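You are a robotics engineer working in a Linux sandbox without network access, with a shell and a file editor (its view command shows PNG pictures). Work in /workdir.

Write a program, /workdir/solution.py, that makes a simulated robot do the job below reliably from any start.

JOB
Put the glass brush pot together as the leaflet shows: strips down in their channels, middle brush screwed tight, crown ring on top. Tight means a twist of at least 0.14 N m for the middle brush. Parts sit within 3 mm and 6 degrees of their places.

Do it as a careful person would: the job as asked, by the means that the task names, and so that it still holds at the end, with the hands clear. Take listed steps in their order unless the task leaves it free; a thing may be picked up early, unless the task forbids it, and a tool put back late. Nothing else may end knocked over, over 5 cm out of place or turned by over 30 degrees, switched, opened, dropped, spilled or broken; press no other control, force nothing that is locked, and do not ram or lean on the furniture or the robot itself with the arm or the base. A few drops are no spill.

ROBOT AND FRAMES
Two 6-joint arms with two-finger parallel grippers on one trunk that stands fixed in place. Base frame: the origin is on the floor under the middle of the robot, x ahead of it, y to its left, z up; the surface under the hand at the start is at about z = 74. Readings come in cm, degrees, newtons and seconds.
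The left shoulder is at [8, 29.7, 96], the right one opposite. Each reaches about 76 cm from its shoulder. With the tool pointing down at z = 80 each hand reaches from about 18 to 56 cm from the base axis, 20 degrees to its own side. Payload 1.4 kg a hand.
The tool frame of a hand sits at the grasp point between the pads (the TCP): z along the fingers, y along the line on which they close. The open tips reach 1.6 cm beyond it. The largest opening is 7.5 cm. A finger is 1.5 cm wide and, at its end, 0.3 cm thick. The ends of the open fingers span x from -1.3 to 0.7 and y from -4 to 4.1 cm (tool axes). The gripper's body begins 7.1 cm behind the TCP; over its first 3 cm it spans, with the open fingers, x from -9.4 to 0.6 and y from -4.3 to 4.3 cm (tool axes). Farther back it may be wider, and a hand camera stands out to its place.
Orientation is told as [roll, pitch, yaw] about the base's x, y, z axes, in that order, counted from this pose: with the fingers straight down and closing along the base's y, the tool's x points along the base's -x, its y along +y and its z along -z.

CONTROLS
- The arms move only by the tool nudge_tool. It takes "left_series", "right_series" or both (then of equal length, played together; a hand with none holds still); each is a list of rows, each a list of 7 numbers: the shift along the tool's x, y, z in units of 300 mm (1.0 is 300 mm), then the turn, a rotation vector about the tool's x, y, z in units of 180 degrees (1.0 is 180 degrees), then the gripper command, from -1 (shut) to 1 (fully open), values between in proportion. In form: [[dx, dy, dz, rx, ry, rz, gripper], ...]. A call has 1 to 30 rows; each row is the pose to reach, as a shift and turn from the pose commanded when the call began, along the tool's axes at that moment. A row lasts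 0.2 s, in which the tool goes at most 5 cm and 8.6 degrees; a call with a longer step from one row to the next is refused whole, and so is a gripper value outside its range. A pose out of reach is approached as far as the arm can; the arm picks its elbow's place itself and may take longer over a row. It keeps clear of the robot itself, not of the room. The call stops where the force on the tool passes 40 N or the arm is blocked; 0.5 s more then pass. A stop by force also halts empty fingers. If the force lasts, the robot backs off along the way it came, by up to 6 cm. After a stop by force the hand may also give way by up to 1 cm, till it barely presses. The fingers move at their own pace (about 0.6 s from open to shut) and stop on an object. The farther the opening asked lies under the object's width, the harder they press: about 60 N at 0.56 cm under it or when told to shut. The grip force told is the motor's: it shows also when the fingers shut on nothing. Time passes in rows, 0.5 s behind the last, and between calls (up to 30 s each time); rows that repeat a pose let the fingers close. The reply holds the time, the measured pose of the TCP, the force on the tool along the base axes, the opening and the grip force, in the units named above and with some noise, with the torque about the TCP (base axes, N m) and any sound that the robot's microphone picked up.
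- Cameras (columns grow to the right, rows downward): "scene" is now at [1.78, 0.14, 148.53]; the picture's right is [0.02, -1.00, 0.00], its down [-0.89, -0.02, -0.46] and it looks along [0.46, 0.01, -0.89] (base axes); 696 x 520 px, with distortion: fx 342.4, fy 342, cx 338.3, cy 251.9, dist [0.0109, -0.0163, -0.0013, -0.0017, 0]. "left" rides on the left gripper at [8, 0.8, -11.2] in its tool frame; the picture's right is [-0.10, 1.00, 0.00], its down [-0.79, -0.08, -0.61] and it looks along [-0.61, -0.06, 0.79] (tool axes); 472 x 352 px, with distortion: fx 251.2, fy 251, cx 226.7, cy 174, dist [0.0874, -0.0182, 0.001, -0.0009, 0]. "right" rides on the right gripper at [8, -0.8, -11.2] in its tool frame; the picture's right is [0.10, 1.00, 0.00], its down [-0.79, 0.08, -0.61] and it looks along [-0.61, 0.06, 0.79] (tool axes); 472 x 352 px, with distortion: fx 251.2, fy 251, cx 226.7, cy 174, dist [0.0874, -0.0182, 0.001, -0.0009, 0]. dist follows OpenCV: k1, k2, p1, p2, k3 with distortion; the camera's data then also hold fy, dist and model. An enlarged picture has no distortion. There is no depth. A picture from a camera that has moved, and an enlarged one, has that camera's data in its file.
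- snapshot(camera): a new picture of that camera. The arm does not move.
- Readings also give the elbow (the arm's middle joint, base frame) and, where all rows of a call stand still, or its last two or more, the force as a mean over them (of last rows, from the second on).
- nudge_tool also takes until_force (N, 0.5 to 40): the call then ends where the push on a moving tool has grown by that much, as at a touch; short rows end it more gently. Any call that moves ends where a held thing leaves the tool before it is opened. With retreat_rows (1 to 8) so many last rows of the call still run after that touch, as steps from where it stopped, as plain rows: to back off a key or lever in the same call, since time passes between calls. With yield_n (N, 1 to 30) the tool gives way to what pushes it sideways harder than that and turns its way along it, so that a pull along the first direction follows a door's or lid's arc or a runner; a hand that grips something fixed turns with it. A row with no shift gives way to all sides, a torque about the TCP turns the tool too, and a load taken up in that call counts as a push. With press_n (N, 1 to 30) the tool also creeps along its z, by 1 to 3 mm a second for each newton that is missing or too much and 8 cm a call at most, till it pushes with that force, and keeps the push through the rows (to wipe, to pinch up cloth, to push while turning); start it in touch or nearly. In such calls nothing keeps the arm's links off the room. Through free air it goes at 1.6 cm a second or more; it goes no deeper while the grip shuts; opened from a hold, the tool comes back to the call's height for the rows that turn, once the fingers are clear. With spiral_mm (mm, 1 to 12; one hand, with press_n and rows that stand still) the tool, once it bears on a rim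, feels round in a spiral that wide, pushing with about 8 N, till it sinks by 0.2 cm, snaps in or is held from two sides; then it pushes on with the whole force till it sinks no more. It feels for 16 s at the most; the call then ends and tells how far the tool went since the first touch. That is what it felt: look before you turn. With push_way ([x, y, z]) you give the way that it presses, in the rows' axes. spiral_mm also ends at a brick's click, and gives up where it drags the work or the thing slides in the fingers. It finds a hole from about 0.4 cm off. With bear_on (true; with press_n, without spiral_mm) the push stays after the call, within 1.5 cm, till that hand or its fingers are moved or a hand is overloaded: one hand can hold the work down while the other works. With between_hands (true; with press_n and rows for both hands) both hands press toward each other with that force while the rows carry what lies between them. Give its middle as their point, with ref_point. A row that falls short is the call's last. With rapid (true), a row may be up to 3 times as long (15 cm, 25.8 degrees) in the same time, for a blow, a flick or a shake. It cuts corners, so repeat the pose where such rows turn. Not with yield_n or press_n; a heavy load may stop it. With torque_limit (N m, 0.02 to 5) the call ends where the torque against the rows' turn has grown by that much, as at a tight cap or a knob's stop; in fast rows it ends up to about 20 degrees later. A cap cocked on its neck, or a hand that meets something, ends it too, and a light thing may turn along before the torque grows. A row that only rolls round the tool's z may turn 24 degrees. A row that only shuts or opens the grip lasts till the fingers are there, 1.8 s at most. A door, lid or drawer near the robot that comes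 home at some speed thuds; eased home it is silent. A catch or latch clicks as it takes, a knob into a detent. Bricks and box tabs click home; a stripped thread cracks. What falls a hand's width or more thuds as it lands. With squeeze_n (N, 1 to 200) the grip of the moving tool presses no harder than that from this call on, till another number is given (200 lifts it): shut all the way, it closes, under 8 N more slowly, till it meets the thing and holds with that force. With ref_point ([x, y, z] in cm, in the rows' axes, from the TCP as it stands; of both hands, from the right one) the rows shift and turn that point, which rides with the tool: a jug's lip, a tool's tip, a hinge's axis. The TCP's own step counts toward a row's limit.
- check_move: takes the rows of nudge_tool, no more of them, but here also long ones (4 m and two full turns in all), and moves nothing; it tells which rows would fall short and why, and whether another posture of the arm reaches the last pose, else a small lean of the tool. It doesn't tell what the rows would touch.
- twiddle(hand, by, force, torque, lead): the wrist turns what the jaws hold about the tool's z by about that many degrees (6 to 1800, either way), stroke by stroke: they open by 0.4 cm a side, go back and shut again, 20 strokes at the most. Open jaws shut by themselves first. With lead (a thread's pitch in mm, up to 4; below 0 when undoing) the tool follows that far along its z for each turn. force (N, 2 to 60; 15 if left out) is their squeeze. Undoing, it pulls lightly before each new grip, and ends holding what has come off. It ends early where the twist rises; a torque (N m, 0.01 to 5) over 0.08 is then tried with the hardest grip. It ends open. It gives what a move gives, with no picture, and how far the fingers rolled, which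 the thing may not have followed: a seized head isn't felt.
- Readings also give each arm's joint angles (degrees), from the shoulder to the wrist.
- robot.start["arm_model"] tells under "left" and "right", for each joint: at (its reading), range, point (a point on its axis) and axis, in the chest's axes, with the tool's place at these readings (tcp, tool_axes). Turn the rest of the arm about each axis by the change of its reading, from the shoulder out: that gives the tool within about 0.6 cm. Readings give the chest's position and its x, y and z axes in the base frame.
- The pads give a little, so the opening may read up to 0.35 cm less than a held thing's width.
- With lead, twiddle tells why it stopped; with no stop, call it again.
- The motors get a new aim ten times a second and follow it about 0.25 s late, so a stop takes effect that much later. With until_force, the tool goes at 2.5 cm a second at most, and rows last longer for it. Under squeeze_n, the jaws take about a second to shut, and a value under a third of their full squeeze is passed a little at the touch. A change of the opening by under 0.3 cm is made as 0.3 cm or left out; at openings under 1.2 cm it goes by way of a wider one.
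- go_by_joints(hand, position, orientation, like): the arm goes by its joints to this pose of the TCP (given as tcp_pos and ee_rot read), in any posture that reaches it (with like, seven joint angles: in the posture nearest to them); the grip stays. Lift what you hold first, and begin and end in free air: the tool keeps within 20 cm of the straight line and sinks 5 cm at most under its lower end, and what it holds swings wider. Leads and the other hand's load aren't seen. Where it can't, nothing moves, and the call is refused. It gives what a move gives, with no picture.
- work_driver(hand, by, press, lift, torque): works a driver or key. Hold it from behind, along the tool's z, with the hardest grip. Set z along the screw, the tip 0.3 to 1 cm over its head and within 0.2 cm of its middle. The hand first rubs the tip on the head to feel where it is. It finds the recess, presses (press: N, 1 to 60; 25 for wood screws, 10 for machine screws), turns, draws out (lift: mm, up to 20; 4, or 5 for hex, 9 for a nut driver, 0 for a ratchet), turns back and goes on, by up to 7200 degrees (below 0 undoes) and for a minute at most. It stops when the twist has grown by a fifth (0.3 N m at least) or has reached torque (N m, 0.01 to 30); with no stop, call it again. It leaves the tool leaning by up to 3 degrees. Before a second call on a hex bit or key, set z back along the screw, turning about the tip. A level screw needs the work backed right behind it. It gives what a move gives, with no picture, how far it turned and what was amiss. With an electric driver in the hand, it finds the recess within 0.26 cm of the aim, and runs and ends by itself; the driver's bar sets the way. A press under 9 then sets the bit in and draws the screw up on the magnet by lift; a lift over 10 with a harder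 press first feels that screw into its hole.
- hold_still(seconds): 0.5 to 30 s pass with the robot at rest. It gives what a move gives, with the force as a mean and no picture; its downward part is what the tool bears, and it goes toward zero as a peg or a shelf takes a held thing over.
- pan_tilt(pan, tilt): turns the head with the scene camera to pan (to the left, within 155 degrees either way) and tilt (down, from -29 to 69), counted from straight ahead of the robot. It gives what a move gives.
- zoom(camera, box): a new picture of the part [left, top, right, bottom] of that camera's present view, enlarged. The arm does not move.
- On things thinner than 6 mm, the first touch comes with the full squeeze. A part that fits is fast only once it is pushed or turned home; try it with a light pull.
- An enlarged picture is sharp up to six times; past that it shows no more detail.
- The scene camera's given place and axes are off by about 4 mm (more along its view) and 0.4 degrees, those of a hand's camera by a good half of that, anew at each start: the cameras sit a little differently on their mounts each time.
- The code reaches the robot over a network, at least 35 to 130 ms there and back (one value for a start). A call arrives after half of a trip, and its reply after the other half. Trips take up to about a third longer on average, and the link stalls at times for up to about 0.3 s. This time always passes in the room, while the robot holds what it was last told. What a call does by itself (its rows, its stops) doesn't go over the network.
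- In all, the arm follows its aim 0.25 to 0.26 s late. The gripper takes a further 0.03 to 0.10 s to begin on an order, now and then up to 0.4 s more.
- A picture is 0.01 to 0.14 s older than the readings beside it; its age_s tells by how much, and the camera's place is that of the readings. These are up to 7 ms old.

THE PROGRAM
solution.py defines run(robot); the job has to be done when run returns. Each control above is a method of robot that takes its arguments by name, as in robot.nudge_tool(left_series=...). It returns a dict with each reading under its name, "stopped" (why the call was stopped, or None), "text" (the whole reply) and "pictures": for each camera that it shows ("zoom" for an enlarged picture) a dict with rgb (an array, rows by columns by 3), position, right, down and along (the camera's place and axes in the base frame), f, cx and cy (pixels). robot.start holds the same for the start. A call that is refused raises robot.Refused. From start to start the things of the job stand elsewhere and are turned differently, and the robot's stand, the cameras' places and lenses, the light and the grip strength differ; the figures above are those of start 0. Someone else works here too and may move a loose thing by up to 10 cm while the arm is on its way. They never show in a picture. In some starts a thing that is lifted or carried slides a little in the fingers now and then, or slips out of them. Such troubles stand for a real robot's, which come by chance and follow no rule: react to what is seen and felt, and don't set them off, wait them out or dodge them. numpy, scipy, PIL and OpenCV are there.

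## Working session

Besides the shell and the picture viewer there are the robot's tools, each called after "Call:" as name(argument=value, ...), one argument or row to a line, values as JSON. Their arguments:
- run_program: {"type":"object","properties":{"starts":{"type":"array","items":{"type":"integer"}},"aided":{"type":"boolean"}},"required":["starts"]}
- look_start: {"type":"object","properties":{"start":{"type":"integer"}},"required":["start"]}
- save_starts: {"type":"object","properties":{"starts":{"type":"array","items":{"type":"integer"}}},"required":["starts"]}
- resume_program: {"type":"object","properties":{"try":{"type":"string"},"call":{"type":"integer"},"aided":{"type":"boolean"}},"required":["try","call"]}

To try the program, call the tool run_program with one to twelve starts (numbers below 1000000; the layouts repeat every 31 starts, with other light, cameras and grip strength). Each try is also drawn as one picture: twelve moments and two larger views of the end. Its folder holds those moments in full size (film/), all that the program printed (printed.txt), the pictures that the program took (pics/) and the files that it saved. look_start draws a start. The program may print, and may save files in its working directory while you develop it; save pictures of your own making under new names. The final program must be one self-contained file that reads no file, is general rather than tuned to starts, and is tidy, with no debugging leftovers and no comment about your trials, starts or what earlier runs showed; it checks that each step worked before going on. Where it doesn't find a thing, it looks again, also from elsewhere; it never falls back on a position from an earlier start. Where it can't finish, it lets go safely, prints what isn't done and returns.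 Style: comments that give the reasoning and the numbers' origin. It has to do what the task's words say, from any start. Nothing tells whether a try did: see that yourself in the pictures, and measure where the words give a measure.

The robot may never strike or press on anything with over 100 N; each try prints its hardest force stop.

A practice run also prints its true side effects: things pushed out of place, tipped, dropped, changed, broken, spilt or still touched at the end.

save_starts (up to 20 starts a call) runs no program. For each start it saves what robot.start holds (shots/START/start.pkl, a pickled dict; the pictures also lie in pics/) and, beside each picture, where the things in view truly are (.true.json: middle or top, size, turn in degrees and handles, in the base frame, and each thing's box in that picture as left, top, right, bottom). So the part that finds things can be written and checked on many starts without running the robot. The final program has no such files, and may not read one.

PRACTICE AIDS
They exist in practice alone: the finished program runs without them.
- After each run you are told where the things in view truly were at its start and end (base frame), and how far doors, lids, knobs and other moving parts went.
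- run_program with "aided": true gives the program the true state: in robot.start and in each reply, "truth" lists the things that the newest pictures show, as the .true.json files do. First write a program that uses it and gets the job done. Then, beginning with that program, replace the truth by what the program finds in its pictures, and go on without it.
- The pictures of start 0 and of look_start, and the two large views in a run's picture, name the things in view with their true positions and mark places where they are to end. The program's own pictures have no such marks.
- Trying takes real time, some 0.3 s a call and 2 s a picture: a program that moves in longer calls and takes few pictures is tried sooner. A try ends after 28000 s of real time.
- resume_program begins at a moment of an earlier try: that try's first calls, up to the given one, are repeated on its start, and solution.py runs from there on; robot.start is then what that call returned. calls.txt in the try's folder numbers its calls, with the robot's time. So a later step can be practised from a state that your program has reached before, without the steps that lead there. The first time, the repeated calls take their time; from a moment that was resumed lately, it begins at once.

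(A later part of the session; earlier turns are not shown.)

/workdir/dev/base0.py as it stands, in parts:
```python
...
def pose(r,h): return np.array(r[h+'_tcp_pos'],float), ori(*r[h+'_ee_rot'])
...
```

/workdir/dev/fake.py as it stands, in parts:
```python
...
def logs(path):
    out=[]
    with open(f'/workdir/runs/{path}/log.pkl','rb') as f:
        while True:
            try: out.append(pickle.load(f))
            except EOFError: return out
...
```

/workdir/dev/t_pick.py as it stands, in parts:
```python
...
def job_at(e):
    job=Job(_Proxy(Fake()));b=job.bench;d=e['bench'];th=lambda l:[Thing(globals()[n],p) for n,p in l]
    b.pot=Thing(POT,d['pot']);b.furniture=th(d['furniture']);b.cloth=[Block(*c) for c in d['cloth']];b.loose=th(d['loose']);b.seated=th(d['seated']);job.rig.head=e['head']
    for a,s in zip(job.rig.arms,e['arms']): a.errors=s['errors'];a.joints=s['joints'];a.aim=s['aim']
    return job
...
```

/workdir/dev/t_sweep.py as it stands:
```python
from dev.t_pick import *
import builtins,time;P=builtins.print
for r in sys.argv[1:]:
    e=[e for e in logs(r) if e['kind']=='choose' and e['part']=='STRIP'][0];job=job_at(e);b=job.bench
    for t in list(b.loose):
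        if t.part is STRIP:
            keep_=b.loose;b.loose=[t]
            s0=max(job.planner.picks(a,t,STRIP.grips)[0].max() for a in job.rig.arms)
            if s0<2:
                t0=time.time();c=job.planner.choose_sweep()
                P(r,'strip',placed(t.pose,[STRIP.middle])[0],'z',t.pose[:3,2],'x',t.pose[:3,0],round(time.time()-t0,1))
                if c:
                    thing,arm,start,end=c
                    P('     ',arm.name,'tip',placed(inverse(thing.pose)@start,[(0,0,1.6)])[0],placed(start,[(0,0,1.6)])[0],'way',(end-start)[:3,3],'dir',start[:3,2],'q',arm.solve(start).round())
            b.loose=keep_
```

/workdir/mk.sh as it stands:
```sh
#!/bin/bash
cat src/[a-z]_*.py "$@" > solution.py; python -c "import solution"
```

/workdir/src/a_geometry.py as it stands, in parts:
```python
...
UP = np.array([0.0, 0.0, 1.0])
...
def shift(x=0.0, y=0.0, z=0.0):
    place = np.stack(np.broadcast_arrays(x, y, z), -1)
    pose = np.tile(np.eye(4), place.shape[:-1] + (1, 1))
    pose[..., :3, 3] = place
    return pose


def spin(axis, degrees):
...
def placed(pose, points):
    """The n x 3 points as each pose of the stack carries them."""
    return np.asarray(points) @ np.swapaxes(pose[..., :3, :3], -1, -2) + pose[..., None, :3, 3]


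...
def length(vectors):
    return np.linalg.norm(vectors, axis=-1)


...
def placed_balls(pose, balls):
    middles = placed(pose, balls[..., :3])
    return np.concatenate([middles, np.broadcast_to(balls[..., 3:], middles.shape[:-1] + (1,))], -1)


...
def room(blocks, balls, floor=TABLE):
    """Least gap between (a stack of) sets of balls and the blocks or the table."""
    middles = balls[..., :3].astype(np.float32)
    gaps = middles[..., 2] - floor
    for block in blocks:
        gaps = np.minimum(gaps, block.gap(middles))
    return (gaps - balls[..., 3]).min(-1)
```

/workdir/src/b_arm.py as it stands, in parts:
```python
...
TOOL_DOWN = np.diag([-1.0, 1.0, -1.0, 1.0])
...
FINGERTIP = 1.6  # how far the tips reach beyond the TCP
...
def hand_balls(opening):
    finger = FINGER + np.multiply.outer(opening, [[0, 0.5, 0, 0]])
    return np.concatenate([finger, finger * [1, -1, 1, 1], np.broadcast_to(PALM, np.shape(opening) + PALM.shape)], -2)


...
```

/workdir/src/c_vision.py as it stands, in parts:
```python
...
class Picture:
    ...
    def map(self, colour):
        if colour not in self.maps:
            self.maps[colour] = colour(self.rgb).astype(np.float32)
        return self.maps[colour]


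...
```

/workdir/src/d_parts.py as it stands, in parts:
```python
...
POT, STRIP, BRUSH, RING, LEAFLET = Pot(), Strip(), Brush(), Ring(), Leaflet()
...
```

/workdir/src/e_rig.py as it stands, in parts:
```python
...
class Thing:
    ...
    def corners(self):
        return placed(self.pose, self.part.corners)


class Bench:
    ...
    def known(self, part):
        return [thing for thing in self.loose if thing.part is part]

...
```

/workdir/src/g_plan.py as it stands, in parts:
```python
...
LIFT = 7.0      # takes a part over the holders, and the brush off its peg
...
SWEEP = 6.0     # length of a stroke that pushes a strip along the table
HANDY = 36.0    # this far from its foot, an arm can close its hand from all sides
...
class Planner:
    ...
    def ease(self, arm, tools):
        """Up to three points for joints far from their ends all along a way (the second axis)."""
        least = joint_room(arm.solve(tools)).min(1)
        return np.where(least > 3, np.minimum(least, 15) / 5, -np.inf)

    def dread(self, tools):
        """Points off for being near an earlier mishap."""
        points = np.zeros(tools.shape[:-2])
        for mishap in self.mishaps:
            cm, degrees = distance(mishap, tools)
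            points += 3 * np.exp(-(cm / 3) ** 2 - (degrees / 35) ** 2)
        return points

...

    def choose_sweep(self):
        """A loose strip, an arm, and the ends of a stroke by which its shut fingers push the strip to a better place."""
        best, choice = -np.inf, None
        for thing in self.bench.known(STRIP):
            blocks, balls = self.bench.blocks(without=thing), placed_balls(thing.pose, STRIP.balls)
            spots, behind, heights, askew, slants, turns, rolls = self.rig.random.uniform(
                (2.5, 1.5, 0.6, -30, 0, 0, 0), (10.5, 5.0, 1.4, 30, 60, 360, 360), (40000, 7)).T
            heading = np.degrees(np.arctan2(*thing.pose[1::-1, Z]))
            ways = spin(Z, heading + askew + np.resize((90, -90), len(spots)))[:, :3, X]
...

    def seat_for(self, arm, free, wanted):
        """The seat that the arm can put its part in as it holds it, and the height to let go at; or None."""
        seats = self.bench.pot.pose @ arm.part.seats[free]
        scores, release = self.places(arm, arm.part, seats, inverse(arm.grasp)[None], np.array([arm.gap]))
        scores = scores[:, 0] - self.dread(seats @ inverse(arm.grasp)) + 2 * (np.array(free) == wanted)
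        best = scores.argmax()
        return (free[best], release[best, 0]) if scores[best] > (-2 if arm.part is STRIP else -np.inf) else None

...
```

```bash
cd /workdir; cat > dev/t_sweep2.py <<'E'
from dev.t_pick import *
import builtins,time;P=builtins.print
r=sys.argv[1];xy=np.array(list(map(float,sys.argv[2:4])))
e=[e for e in logs(r) if e['kind']=='choose' and e['part']=='STRIP'][0];job=job_at(e);b=job.bench;self=job.planner
thing=min(b.loose,key=lambda t:length(placed(t.pose,[t.part.middle])[0,:2]-xy));b.loose=[thing];arm=job.rig.left
blocks, balls = self.bench.blocks(without=thing), placed_balls(thing.pose, STRIP.balls)
N=200000
out=np.degrees(np.arctan2(*(balls[:,:3].mean(0)-arm.foot[:3,3])[1::-1]))
spots, behind, heights, askew, slants, turns, rolls = self.rig.random.uniform((1.5, 1.5, 0.6, -45, 10, -50, -120), (11.5, 6.0, 1.5, 45, 65, 50, 120), (N, 7)).T
ways=spin(Z,out+180+askew)[:,:3,X]
tips = placed(thing.pose, shift(STRIP.middle[X], 0, spots)[:, :3, 3]) - behind[:, None] * ways
tips[:, Z] = thing.corners[:, Z].min() + heights
starts = shift(*tips.T) @ spin(Z, out+turns) @ spin(Y, -slants) @ spin(Z, rolls) @ TOOL_DOWN @ shift(z=-FINGERTIP)
for SW in (6,4):
    strokes = shift(*np.multiply.outer(ways.T, [0, SW / 2, SW])) @ starts[:, None]
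    points = self.ease(arm, np.concatenate([strokes[:, ::2], shift(z=LIFT) @ strokes[:, ::2]], 1));live=np.flatnonzero(points>-np.inf);P('reach',len(live))
    g=room(thing.blocks, placed_balls(starts[live], hand_balls(0.0)), 0);live=live[abs(g-.7)<.4];P('start gap',len(live))
    gaps=self.gaps(arm, strokes[live], 0.0, blocks).min(1, initial=9);P('free',(gaps>.2).sum(),gaps.max(initial=-9))
    levers = (spots[:, None] - STRIP.middle[Z]) / 3.7 ** 2
    moves = (1 + levers * (STRIP.balls[:, Z] - STRIP.middle[Z])) / (1 + levers ** 2 * 3.7 ** 2) * (SW - 1)
    moved = balls + moves[live, :, None] * np.c_[ways, 0 * spots][live, None];left=room(blocks,moved,0);P('left',((gaps>.2)&(left>-.1)).sum(),'now',room(blocks,balls,0))
    for k in np.argsort(-np.minimum(gaps,.5)-np.minimum(left,1))[:5]:
        i=live[k];P('  ',*('%.1f'%v for v in (spots[i],behind[i],heights[i],askew[i],slants[i],turns[i],rolls[i],gaps[k],left[k])))
E
./py dev/t_sweep2.py 017_start18 66 3; ./py dev/t_sweep2.py 017_start12 72 37;  ./py dev/t_sweep2.py 017_start18 68 27
```

```text
reach 37331
start gap 331
free 38 1.2021331787109375
left 26 now 1.9940353323518454
   2.0 5.8 1.3 32.4 49.0 17.1 70.5 0.5 3.4
   3.3 5.9 1.4 39.0 51.3 13.8 63.9 0.9 2.8
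   3.5 5.0 1.4 20.8 48.8 -22.8 -76.7 1.1 2.3
   3.6 5.3 1.4 32.3 48.2 -22.9 -74.3 1.1 2.5
   7.8 4.7 1.3 2.9 53.2 -0.3 29.0 0.6 1.5
reach 37458
start gap 332
free 40 1.2021331787109375
left 35 now 1.9940353323518454
   4.1 5.0 1.3 1.8 50.0 -25.4 -79.0 1.0 1.0
   5.4 5.9 1.3 23.9 51.6 -23.9 -71.1 0.9 1.0
   1.9 4.1 1.5 3.3 46.9 -8.0 -69.4 1.2 1.4
   5.3 4.5 1.4 7.1 48.9 -21.7 -69.5 0.9 1.4
   2.0 5.8 1.3 32.4 49.0 17.1 70.5 0.5 2.8
reach 41008
start gap 790
free 19 1.1490707397460938
left 7 now 0.5489377233808488
   11.4 4.5 1.5 38.4 64.1 -31.5 -70.1 1.0 0.7
   11.2 3.9 1.3 42.8 63.6 -5.4 92.9 0.5 0.7
   11.3 5.0 1.3 33.7 50.9 -0.4 115.4 0.5 0.6
   11.4 4.8 1.4 28.1 53.8 2.0 98.1 1.1 0.5
   11.1 5.5 1.3 38.6 56.5 11.5 80.6 0.4 0.5
reach 41162
start gap 793
free 40 1.1490707397460938
left 7 now 0.5489377233808488
   11.4 4.8 1.4 28.1 53.8 2.0 98.1 1.1 0.8
   11.4 4.5 1.5 38.4 64.1 -31.5 -70.1 1.0 0.8
   11.3 5.0 1.3 33.7 50.9 -0.4 115.4 0.5 0.8
   11.1 5.5 1.3 38.6 56.5 11.5 80.6 0.9 0.8
   11.2 3.9 1.3 42.8 63.6 -5.4 92.9 0.5 0.8
reach 69377
start gap 4367
free 13 0.4255659741547899
left 0 now -0.4458628144207832
   1.7 5.6 1.5 -42.9 47.1 -28.9 -19.9 0.2 -0.4
   2.9 5.7 1.5 44.8 34.3 -5.0 -85.3 0.1 -0.4
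   2.0 4.8 1.5 -40.3 41.5 -14.5 95.5 -0.0 -0.4
   4.3 4.8 1.4 30.7 41.9 11.5 -61.2 0.2 -0.7
   3.1 5.4 1.4 -44.6 34.0 -27.7 -75.4 0.0 -0.6
reach 69594
start gap 4376
free 120 0.7480129080774517
left 5 now -0.4458628144207832
   7.7 4.4 1.4 -38.7 40.5 -34.4 -40.7 0.6 -0.1
   7.9 5.2 1.5 -35.2 43.6 -45.3 -58.5 0.5 -0.1
   7.2 5.1 1.5 -37.5 46.7 -24.9 -34.1 0.3 -0.1
   6.9 5.3 1.5 44.9 40.6 -7.1 -31.8 0.7 -0.3
   7.4 5.2 1.2 -40.1 41.5 -43.4 -62.5 0.2 -0.1
```

```bash
cd /workdir; cat > dev/e26.py <<'E'
from dev.ed import *
cut('g','    def choose_sweep','    def seat_for','''    def sweeps(self, arm, thing):
        """Scores and poses (start, middle, end) of random strokes by which shut fingers push a strip to a handier place."""
        blocks, balls = self.bench.blocks(without=thing), placed_balls(thing.pose, STRIP.balls)
        x, y, _ = balls[:, :3].mean(0) - arm.foot[:3, 3]
        outward = np.degrees(np.arctan2(y, x))
        spots, heights, askew, slants, turns, rolls = self.rig.random.uniform(
            (1.5, 0.6, -50, 0, -50, -120), (11.5, 1.5, 50, 65, 50, 120), (6000, 6)).T
        ways = spin(Z, outward + askew + 180 * (np.hypot(x, y) > HANDY))[:, :3, X]
        tips = placed(thing.pose, np.outer(spots, UP) + (STRIP.middle[X], 0, 0))
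        tips[:, Z] = thing.corners[:, Z].min() + heights
        tools = shift(*tips.T) @ spin(Z, outward + turns) @ spin(Y, -slants) @ spin(Z, rolls) @ TOOL_DOWN @ shift(z=-FINGERTIP)
        # The fingers come down as near behind the strip as they can without touching it.
        behind = np.full(len(tools), 1.5)
        for _ in range(12):
            near = room(thing.blocks, placed_balls(shift(*-behind * ways.T) @ tools, hand_balls(0.0)), 0) < 0.4
            behind += 0.4 * near
        strokes = shift(*(np.array([0, SWEEP / 2, SWEEP]) - behind[:, None]) * ways.T[..., None]) @ tools[:, None]
        points = self.ease(arm, np.concatenate([strokes, shift(z=LIFT) @ strokes], 1))
        live = np.flatnonzero((points > -np.inf) & ~near)
        # Pushed off its middle, a rod also turns: its radius of gyration is 3.7 cm.
        levers = (spots[live, None] - STRIP.middle[Z]) / 3.7
        moves = (SWEEP - 1) * (1 + levers * (STRIP.balls[:, Z] - STRIP.middle[Z]) / 3.7) / (1 + levers ** 2)
        left = room(blocks, balls + moves[..., None] * np.c_[ways, 0 * spots][live, None], 0)
        gaps = self.gaps(arm, strokes[live], 0.0, blocks).min(1, initial=9)
        # The lower and nearer the fingertips, the surer they catch the strip.
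        scores = points[live] + np.minimum(left, 2) + 2 * np.minimum(gaps, 1) - behind[live] - 2 * heights[live]
        free = (gaps > 0.2) & (left > min(room(blocks, balls, 0), 0) - 0.1)
        return (scores - self.dread(strokes[live, 0]))[free], strokes[live[free]]

    def choose_sweep(self):
        """A loose strip, an arm, and the start and end of its best stroke; or None."""
        best, choice = -np.inf, None
        for thing in self.bench.known(STRIP):
            for arm in self.rig.arms:
                scores, strokes = self.sweeps(arm, thing)
                if scores.max(initial=-np.inf) > best:
                    best, choice = scores.max(), (thing, arm, *strokes[scores.argmax(), ::2])
        return choice

''')
E
./py dev/e26.py; ./py dev/t_sweep.py 017_start18 017_start1 017_start12 017_start2 017_start16 017_start6 017_start5 017_start0
```

```text
017_start18 strip [56.27 19.31 75.45] z [0.15 0.99 0.  ] x [ 0.98 -0.14 -0.1 ] 12.9
      left tip [ 2.35  0.16 11.32] [58.1  23.91 75.2 ] way [-5.07 -3.21  0.  ] dir [ 0.26  0.05 -0.97] q [ -8.  67. -42. -37.   4.   8.]
017_start18 strip [66.52  3.46 75.16] z [-0.39 -0.92  0.01] x [-0.92  0.39 -0.09] 6.5
      left tip [-4.14  0.27  3.6 ] [72.57  4.02 75.33] way [-5.92  0.96  0.  ] dir [ 0.67 -0.33 -0.66] q [-24.  86. -60. -72.  -3. -80.]
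017_start18 strip [68.05 26.99 75.63] z [-0.03 -1.    0.01] x [-1.    0.03 -0.09] 6.8
017_start1 strip [57.73 27.38 75.68] z [ 0.99 -0.17 -0.  ] x [ 0.15  0.85 -0.5 ] 7.1
      left tip [-0.99 -1.59  8.51] [59.25 24.4  75.39] way [-3.6  4.8  0. ] dir [ 0.63  0.14 -0.76] q [ -7.  50.   3. -88.  13.  54.]
017_start1 strip [52.34 14.38 75.27] z [ 0.27  0.96 -0.  ] x [ 0.96 -0.27 -0.1 ] 12.0
      left tip [ 4.41 -0.07  8.45] [55.96 15.39 75.02] way [-3.25  5.05  0.  ] dir [ 0.22 -0.26 -0.94] q [ -8.  62. -24. -49. -12.  77.]
017_start1 strip [58.18 -1.5  75.87] z [0.46 0.88 0.11] x [-0.88  0.47 -0.03] 6.4
      right tip [ 1.55 -1.25 12.52] [60.72  4.08 75.28] way [-2.32 -5.53  0.  ] dir [ 0.78  0.03 -0.63] q [ 38.  73. -40. -77. -27.  -4.]
017_start12 strip [72.19 37.04 75.62] z [0.35 0.94 0.  ] x [-0.89  0.33  0.3 ] 5.9
      left tip [-0.16 -0.39 14.51] [76.1  44.13 74.86] way [-3.55 -4.83  0.  ] dir [ 0.84 -0.04 -0.54] q [ 19.  85. -48. -93. -17.  85.]
017_start2 strip [60.76 -5.69 75.73] z [-0.23 -0.97 -0.  ] x [ 0.01 -0.   -1.  ] 7.6
      right tip [ 1.62  0.3  -1.97] [62.97  2.49 75.31] way [-1.85 -5.71  0.  ] dir [ 0.69  0.08 -0.72] q [ 33.  74. -46. -69. -19. -22.]
017_start16 strip [64.65 32.47 75.77] z [ 0.13 -0.99 -0.01] x [ 0.02  0.01 -1.  ] 9.1
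017_start16 strip [71.52 34.2  75.18] z [ 0.27 -0.96  0.01] x [-0.96 -0.27 -0.08] 8.2
017_start6 strip [65.53 42.43 75.19] z [ 0.09 -1.    0.01] x [-0.99 -0.09 -0.08] 7.6
      left tip [-2.32 -0.02  4.8 ] [68.86 44.44 75.47] way [-4.82  3.58  0.  ] dir [ 0.56  0.05 -0.83] q [ 10.  76. -52. -55.  -4. -61.]
017_start5 strip [62.37 25.3  75.54] z [0.23 0.97 0.  ] x [ 0.97 -0.23  0.13] 8.7
      left tip [ 3.2   0.62 12.63] [65.79 30.79 75.2 ] way [-4.27 -4.22  0.  ] dir [ 0.48 -0.07 -0.88] q [ -2.  65. -31. -61.  -4. -68.]
017_start0 strip [60.9  27.25 75.61] z [ 0.35  0.93 -0.09] x [ 0.91 -0.36 -0.21] 9.2
      left tip [ 2.99 -0.66 11.47] [64.44 31.23 75.44] way [-5.6   2.16  0.  ] dir [ 0.34  0.08 -0.94] q [  4.  62. -26. -56.   3.  89.]
```

```bash
cd /workdir; cat > dev/e27.py <<'E'
from dev.ed import *
sub('g','''        free = (gaps > 0.2) & (left > min(room(blocks, balls, 0), 0) - 0.1)''','''        free = (gaps > 0.2) & (left > min(room(blocks, balls, 0), 0) - 0.1) & (abs(ways[live] @ thing.pose[:3, Z]) < 0.7)''')
sub('g','''        behind = np.full(len(tools), 1.5)
        for _ in range(12):
            near = room(thing.blocks, placed_balls(shift(*-behind * ways.T) @ tools, hand_balls(0.0)), 0) < 0.4
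''','''        behind, near = np.full(len(tools), 1.5), np.ones(len(tools), bool)
        for _ in range(12):
            hands = placed_balls((shift(*-behind * ways.T) @ tools)[near], hand_balls(0.0))
            near[near] = room(thing.blocks, hands, 0) < 0.4
''')
E
./py dev/e27.py; ./py dev/t_sweep.py 017_start18 017_start12 017_start2; ./mk.sh dev/wrap.py; ./py dev/fake.py 017_start1 2>&1 | tail -22 | cut -c1-200
```

```text
017_start18 strip [56.27 19.31 75.45] z [0.15 0.99 0.  ] x [ 0.98 -0.14 -0.1 ] 8.0
      left tip [ 2.35  0.16 11.32] [58.1  23.91 75.2 ] way [-5.07 -3.21  0.  ] dir [ 0.26  0.05 -0.97] q [ -8.  67. -42. -37.   4.   8.]
017_start18 strip [66.52  3.46 75.16] z [-0.39 -0.92  0.01] x [-0.92  0.39 -0.09] 4.3
      left tip [-4.14  0.27  3.6 ] [72.57  4.02 75.33] way [-5.92  0.96  0.  ] dir [ 0.67 -0.33 -0.66] q [-24.  86. -60. -72.  -3. -80.]
017_start18 strip [68.05 26.99 75.63] z [-0.03 -1.    0.01] x [-1.    0.03 -0.09] 4.7
017_start12 strip [72.19 37.04 75.62] z [0.35 0.94 0.  ] x [-0.89  0.33  0.3 ] 4.4
017_start2 strip [60.76 -5.69 75.73] z [-0.23 -0.97 -0.  ] x [ 0.01 -0.   -1.  ] 5.6
      left tip [1.64 4.4  0.59] [66.39 -0.93 75.34] way [-5.95 -0.78  0.  ] dir [ 0.49 -0.49 -0.72] q [-28.  72. -38. -77. -12. -71.]
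[242 t336 c40] PRINT No strip is to be found within reach.
No strip is to be found within reach.
[242 t336 c40] Traceback (most recent call last):
  File "/workdir/dev/fake.py", line 69, in <module>
    try: job.do()
         ~~~~~~^^
  File "/workdir/src/h_job.py", line 30, in do
    self.persist(step, setbacks)
    ~~~~~~~~~~~~^^^^^^^^^^^^^^^^
  File "/workdir/src/h_job.py", line 39, in persist
    return step()
  File "/workdir/src/h_job.py", line 28, in <lambda>
    for step, setbacks in ((lambda: self.fit_all(STRIP), 20), (lambda: self.fit_all(BRUSH), 8),
                                    ~~~~~~~~~~~~^^^^^^^
  File "/workdir/src/h_job.py", line 184, in fit_all
    wanted = None if self.holder else self.pick_up(part, free)
                                      ~~~~~~~~~~~~^^^^^^^^^^^^
  File "/workdir/src/h_job.py", line 136, in pick_up
    raise Impasse
Impasse

[242 t336 c40] RESULT 017_start1 5
```

```bash
cd /workdir; ls; wc -l src/*.py; ls runs | tail -15
```

```text
dev
k0.py
mk.sh
mont.py
pics
py
runs
shots
solution.py
src
src_bak1
src_bak2
start0
t.py
view
   194 src/a_geometry.py
   180 src/b_arm.py
   407 src/c_vision.py
   256 src/d_parts.py
   268 src/e_rig.py
   335 src/f_survey.py
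   259 src/g_plan.py
   318 src/h_job.py
  2217 total
015_start3
016_start0
016_start1
016_start14
016_start5
016_start6
016_start7
017_start0
017_start1
017_start12
017_start16
017_start18
017_start2
017_start5
017_start6
```

```bash
cd /workdir; cat src/h_job.py
```

```text
# ---------------------------------------------------------------- the job

# The stop on torque counts from the start of a stroke, where the reading is off by up to 0.1 N m;
# 0.3 leaves the 0.14 that is asked for well behind even then.
TIGHT = 0.3
ROUGH_LEAST = 2.5
FUMBLES = 3  # a part that has failed to go in so often as it is held gets a fresh start on the table


class Job:
    """The steps of the leaflet, each checked before the next."""

    def __init__(self, robot):
        self.bench = Bench()
        self.rig = Rig(robot, self.bench)
        self.surveyor, self.planner = Surveyor(self.rig), Planner(self.rig)
        self.attempt = None  # the tool's pose that the present step is after
        self.fumbles = 0     # how often the part now held has been tried
        self.undone = ["strips down in their channels", "middle brush on its post", "middle brush tight", "crown ring on top"]

    def do(self):
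        self.persist(self.surveyor.settle_in, 3)
        # These two are in the arms' way from the start.
        for part in (BRUSH, RING):
            self.persist(lambda: self.surveyor.update(part, 1), 3)
        for step, setbacks in ((lambda: self.fit_all(STRIP), 20), (lambda: self.fit_all(BRUSH), 8),
                               (self.tighten, 4), (lambda: self.fit_all(RING), 8)):
            self.persist(step, setbacks)
            self.undone.pop(0)

    def persist(self, step, setbacks):
        """Do a step, mending so many setbacks on the way."""
        for count in range(setbacks + 1):
            try:
                if count:
                    self.draw_back()
                return step()
            except Setback as why:
                print(f"Setback: {why}.")
                if count == setbacks:
                    raise Impasse from why
                if self.attempt is not None:
                    self.planner.mishaps.append(self.attempt)
                    self.attempt = None

    @property
    def holder(self):
        return next((arm for arm in self.rig.arms if arm.part), None)

    def draw_back(self):
        """After a setback: lift a held part clear, take empty hands off what they are at, and park them."""
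        rig = self.rig
        for arm in sorted(rig.arms, key=lambda arm: arm.part is not None):
            if arm.part:
                self.lift(arm, 0)
            elif arm.engaged:
                self.let_go(arm)
        for arm in rig.arms:
            if self.holder and not arm.part:
                rig.travel(arm, arm.parked)

    def take(self, hold, thing, rough=False):
        """Close a hand on a thing, which lies on the table or is in the other hand."""
        rig, arm, part = self.rig, hold.arm, thing.part
        self.attempt, arm.opening = thing.pose @ hold.pose, hold.opening
        rig.travel(arm, arm.solve(self.attempt @ shift(z=-STANDOFF)))
        # A last look from close by takes out the arm's errors, and shows whether the thing is still there.
        pictures = [rig.picture(arm, thing.corners, 2.0)]
        giver = rig.other(arm)
        covariance = carried(spread(0.35, 3), shift(*part.middle))
        if giver.part:
            pictures.append(rig.picture(None, thing.corners, 2.0))
            covariance = carried(spread(0.5, (3, 8, 3)), inverse(giver.grasp))
        found = self.surveyor.recognise(part, pictures, thing.pose, covariance, thing, slack=0.3)
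        if found.share < 0.45 * part.clear or (not giver.part and part.apart(found.pose, thing.pose) > 1.8):
            raise Setback(f"the {part.name} isn't where it was")
        if giver.part:
            giver.grasp = inverse(giver.tool) @ found.pose
        # A rough grip turns the strip as it closes, onto any of its widths; a hard one would flip it away.
        widths, squeeze = ((0.7, 3.1), 20) if rough else ((hold.width, hold.width), 200)
        self.close_on(arm, found.pose @ hold.pose, widths, squeeze)
        arm.part, giver.part = part, None
        arm.grasp = inverse(part.squared(hold.pose, arm.gap) if rough else hold.pose)

    def close_on(self, arm, tool, widths, squeeze):
        """From the standoff, go in along the fingers and shut them on something between two widths."""
        rig, arm.engaged = self.rig, True
        rig.reach(arm, tool @ shift(z=-2.5), (0.25, 0.2, 0.5))
        rig.reach(arm, tool, 0.15, pace=1.0)
        rig.grip(arm, 0, squeeze_n=squeeze)
        # The pads give by up to 0.35.
        if not widths[0] - 0.5 < arm.gap < widths[1] + 0.35:
            raise Setback(f"the fingers closed to {arm.gap:.1f} cm on something {widths[1]:.1f} cm wide")

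    def let_go(self, arm, by=1.4):
        """Open the fingers a little and draw them back."""
        arm.part = None
        if arm.opening == 0:
            self.rig.grip(arm, arm.gap + by)
        arm.engaged = False
        self.rig.line(arm, arm.tool @ shift(z=-STANDOFF))

    def lift(self, arm, height):
        """Raise the held part by that much, and in any case off the table and out of the pot."""
        held = Thing(arm.part, arm.tool @ arm.grasp)
        clear = Pot.RIM + (Pot.POST if arm.part is not STRIP else 0) + HOVER if self.bench.in_pot(held) else TABLE + 5
        height = max(height, clear - held.corners[:, Z].min())
        if height > 0.3 and self.rig.line(arm, shift(z=height) @ arm.tool):
            raise Setback(f"the {arm.part.name} didn't come along")

    def pick_up(self, part, free):
        """Take the loose part that is easiest to get to one of the free seats; tell which seat, if one is meant."""
        planner = self.planner
        for _ in range(5):
            self.surveyor.update(part, len(free) if part is STRIP else 1)
            choice = planner.choose(part, free)
            if choice:
                self.fetch(*choice[:2])
                return choice[2]
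            if part is STRIP:
                # A rough grip of under 2.5 points is shallow and has little room to open.
                choice = planner.choose_roughly(ROUGH_LEAST)
                sweep = None if choice else planner.choose_sweep()
                if sweep:
                    self.sweep(*sweep)
                    continue
                choice = choice or planner.choose_roughly(-np.inf)
            if choice:
                self.fetch(*choice, rough=True)
                return None
            # Perhaps they were seen wrongly: they are searched for anew.
            self.bench.loose = [thing for thing in self.bench.loose if thing.part is not part]
        print(f"No {part.name} is to be found within reach.")
        raise Impasse

    def sweep(self, thing, arm, start, end):
        """Push a strip along the table with shut fingers. Where it ends up is left to the next look."""
        rig, arm.opening, self.attempt = self.rig, 0.0, start
        rig.travel(rig.other(arm), rig.other(arm).parked)
        rig.travel(arm, arm.solve(shift(z=LIFT) @ start))
        self.bench.loose.remove(thing)
        arm.engaged = True
        rig.reach(arm, shift(z=2.5) @ start, 0.3)
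        rig.reach(arm, start, 0.3, pace=1.0)
        rig.line(arm, end, pace=0.7)
        rig.line(arm, shift(z=LIFT) @ end)
        arm.engaged = False

    def fetch(self, thing, hold, rough=False):
        self.rig.travel(self.rig.other(hold.arm), self.rig.other(hold.arm).parked)
        try:
            self.take(hold, thing, rough)
        finally:
            self.bench.loose.remove(thing)
        self.fumbles = 0
        self.lift(hold.arm, LIFT)

    def pass_on(self, free, wanted):
        """Give the held part to the other hand, which takes it by a grip that suits a seat better."""
        rig, giver = self.rig, self.holder
        pose, hold = self.planner.meeting(giver, free, wanted)
        rig.travel(giver, giver.solve(pose @ inverse(giver.grasp)))
        self.take(hold, Thing(giver.part, giver.tool @ giver.grasp))
        self.let_go(giver, 2.2)
        rig.travel(giver, giver.parked)

    def lay_down(self):
        rig, arm = self.rig, self.holder
        tool = self.planner.resting_place(arm)
        rig.travel(arm, arm.solve(shift(z=LIFT) @ tool))
        rig.line(arm, tool, pace=1.0)
        self.let_go(arm, WIDE)

    def fit_all(self, part):
        """Fill the part's seats. Which are filled is never taken on trust, but seen anew after each part."""
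        for _ in range(3 * part.count + 2):
            free = self.surveyor.find_seated(part)
            if not free:
                return
            # What is round may go on at any of its turns.
            free = free if part is STRIP else list(range(len(part.seats)))
            wanted = None if self.holder else self.pick_up(part, free)
            self.fumbles += 1
            choice = None
            if self.fumbles <= FUMBLES:
                choice = self.planner.seat_for(self.holder, free, wanted)
                for _ in range(2 if part is STRIP else 0):
                    if not choice:
                        self.pass_on(free, wanted)
                        choice = self.planner.seat_for(self.holder, free, wanted)
            if choice:
                self.put_in(self.holder, self.bench.pot.pose @ part.seats[choice[0]], choice[1])
            else:
                self.lay_down()
        raise Setback(f"the {part.name} doesn't stay in its place")

    def line_up(self, arm, entry):
        """Bring the part to 0.6 cm above its entry, and on the seat's axis as two cameras see it."""
        goal, tolerance = shift(z=0.6) @ entry, np.r_[arm.part.capture, 0.25]
        for _ in range(5):
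            self.rig.reach(arm, goal @ inverse(arm.grasp), 0.7 * tolerance, pace=0.7)
            miss = to_twist(inverse(goal) @ self.surveyor.see_held(arm, (MEASURED, GRIPPED, SLID))[0].pose)
            if (abs(miss) < np.r_[1.3 * tolerance, np.radians((1.5, 1.5, 2.5))]).all():
                return
        raise Setback(f"the {arm.part.name} doesn't come to rest over its place")

    def enter(self, arm, entry):
        """Lower the lined-up part about 2 cm past its entry, and tell whether it has gone in."""
        rig, part, grasp = self.rig, arm.part, arm.grasp

        def offset():
            return (inverse(entry) @ arm.tool @ grasp)[:3, 3]

        # A joint that sticks takes the part aside, so it is steered in short steps till it is caught.
        # Should it stand on the rim instead, these steps press the soft arm on with 6 N at most.
        for _ in range(8):
            *aside, height = offset()
            if height < -0.25:
                break
            down = 0.4 if height > 0.55 or (np.abs(aside) < 1.3 * np.array(part.capture)).all() else 0.0
            rig.steer(arm, shift(z=height - down) @ entry @ inverse(grasp))
        else:
            return False
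        # A strip may bind where its taper ends; a second push then takes it through.
        for _ in range(2):
            if offset()[Z] > -1.3 and rig.line(arm, shift(z=-2.2) @ entry @ inverse(grasp), 0.6):
                return False
        seen = (inverse(entry) @ self.surveyor.see_held(arm, (GRIPPED, SLID))[0].pose)[:3, 3]
        if seen[Z] > -1.1 or (abs(seen[:2]) > part.astray).any():
            return False
        # The grasp was measured better while all of the part was in view.
        arm.grasp = grasp
        return True

    def put_in(self, arm, seat, release):
        """Enter the part, lower it to the release height and let it slide home."""
        rig, part = self.rig, arm.part
        self.attempt, entry = seat @ inverse(arm.grasp), shift(z=part.entry) @ seat
        rig.travel(arm, arm.solve(shift(z=HOVER) @ entry @ inverse(arm.grasp)))
        # Hand and part hide more of the rim than their models say; a pot that is elsewhere gives next to no match.
        pot = self.surveyor.pot_now(0.2)
        if pot is None or distance(pot, self.bench.pot.pose)[0] > 0.3:
            raise Setback("the pot has been moved")
        for _ in range(2):
            self.surveyor.measure_grasp(arm, seat)
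            self.line_up(arm, entry)
            if self.enter(arm, entry):
                break
            self.lift(arm, 0)
        else:
            raise Setback(f"the {part.name} missed its place")
        if rig.line(arm, shift(z=release + BRUSH.THREAD * (part is BRUSH)) @ seat @ inverse(arm.grasp), 1.0):
            raise Setback(f"the {part.name} met something on its way in")
        self.let_go(arm)
        self.bench.seated.append(Thing(part, seat))
        self.attempt = None

    def tighten(self):
        """Turn the knob clockwise stroke by stroke, till a stroke with a fresh grip is stopped by the torque at once.

        A hand can't stand upright over the pot, so it goes round the post's axis aslant.
        """
        rig, pot = self.rig, self.bench.pot.pose
        brush = next(thing for thing in self.bench.seated if thing.part is BRUSH)
        rig.park()
        arm, tools = self.planner.stroke(brush)
        span, width = 10 * (len(tools) - 1), BRUSH.grips.widths[0]

        def go_round(degrees, down, pace, **options):
            start, lead = arm.tool, arm.aim - arm.joints
            stopped = rig.glide(arm, lambda shares: lead + arm.solve(
                pot @ shift(z=-down * np.minimum(4 * shares, 1)) @ spin(Z, degrees * shares) @ inverse(pot) @ start), pace, **options)
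            return stopped, distance(start, arm.tool)[1]

        self.attempt, arm.opening = tools[0], width + 2.4
        rig.travel(arm, arm.solve(tools[0] @ shift(z=-STANDOFF)))
        self.close_on(arm, tools[0], (width, width), 25)
        # The thread is about three turns long; five are allowed for.
        for _ in range(5 * 360 // span):
            # Aimed 0.3 lower, the soft arm bears on the thread with about 1 N.
            stopped, turned = go_round(-span, 0.3, 3, torque_limit=TIGHT)
            if stopped and "torque" not in stopped:
                raise Setback(f"the hand was stopped as it turned the knob ({stopped})")
            # The soft wrist winds up by as much as 15 degrees before the twist is reached.
            if stopped and turned < 20:
                break
            rig.grip(arm, width + 2.4)
            go_round(turned, 0, 6)
            rig.reach(arm, tools[0], 0.2)
            rig.grip(arm, 0)
        else:
            raise Setback("the middle brush doesn't get tight")
        self.let_go(arm, 2.4)
        self.attempt = None
        self.surveyor.find_seated(BRUSH)
        if not any(thing.part is BRUSH and thing.pose[Z, 3] < Pot.RIM + Pot.FLOOR + 0.25 for thing in self.bench.seated):
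            raise Setback("the middle brush is tight before it is down")

    def wind_up(self):
        """Leave nothing in the hands, and the hands clear of everything."""
        for step in (self.draw_back, self.lay_down, self.rig.park):
            try:
                if self.holder or step != self.lay_down:
                    step()
            except Setback as why:
                print(f"Setback: {why}.")


def run(robot):
    job = Job(robot)
    try:
        job.do()
        print("The brush pot is put together.")
    except Impasse:
        job.wind_up()
        print("Not done: " + "; ".join(job.undone) + ".")
```

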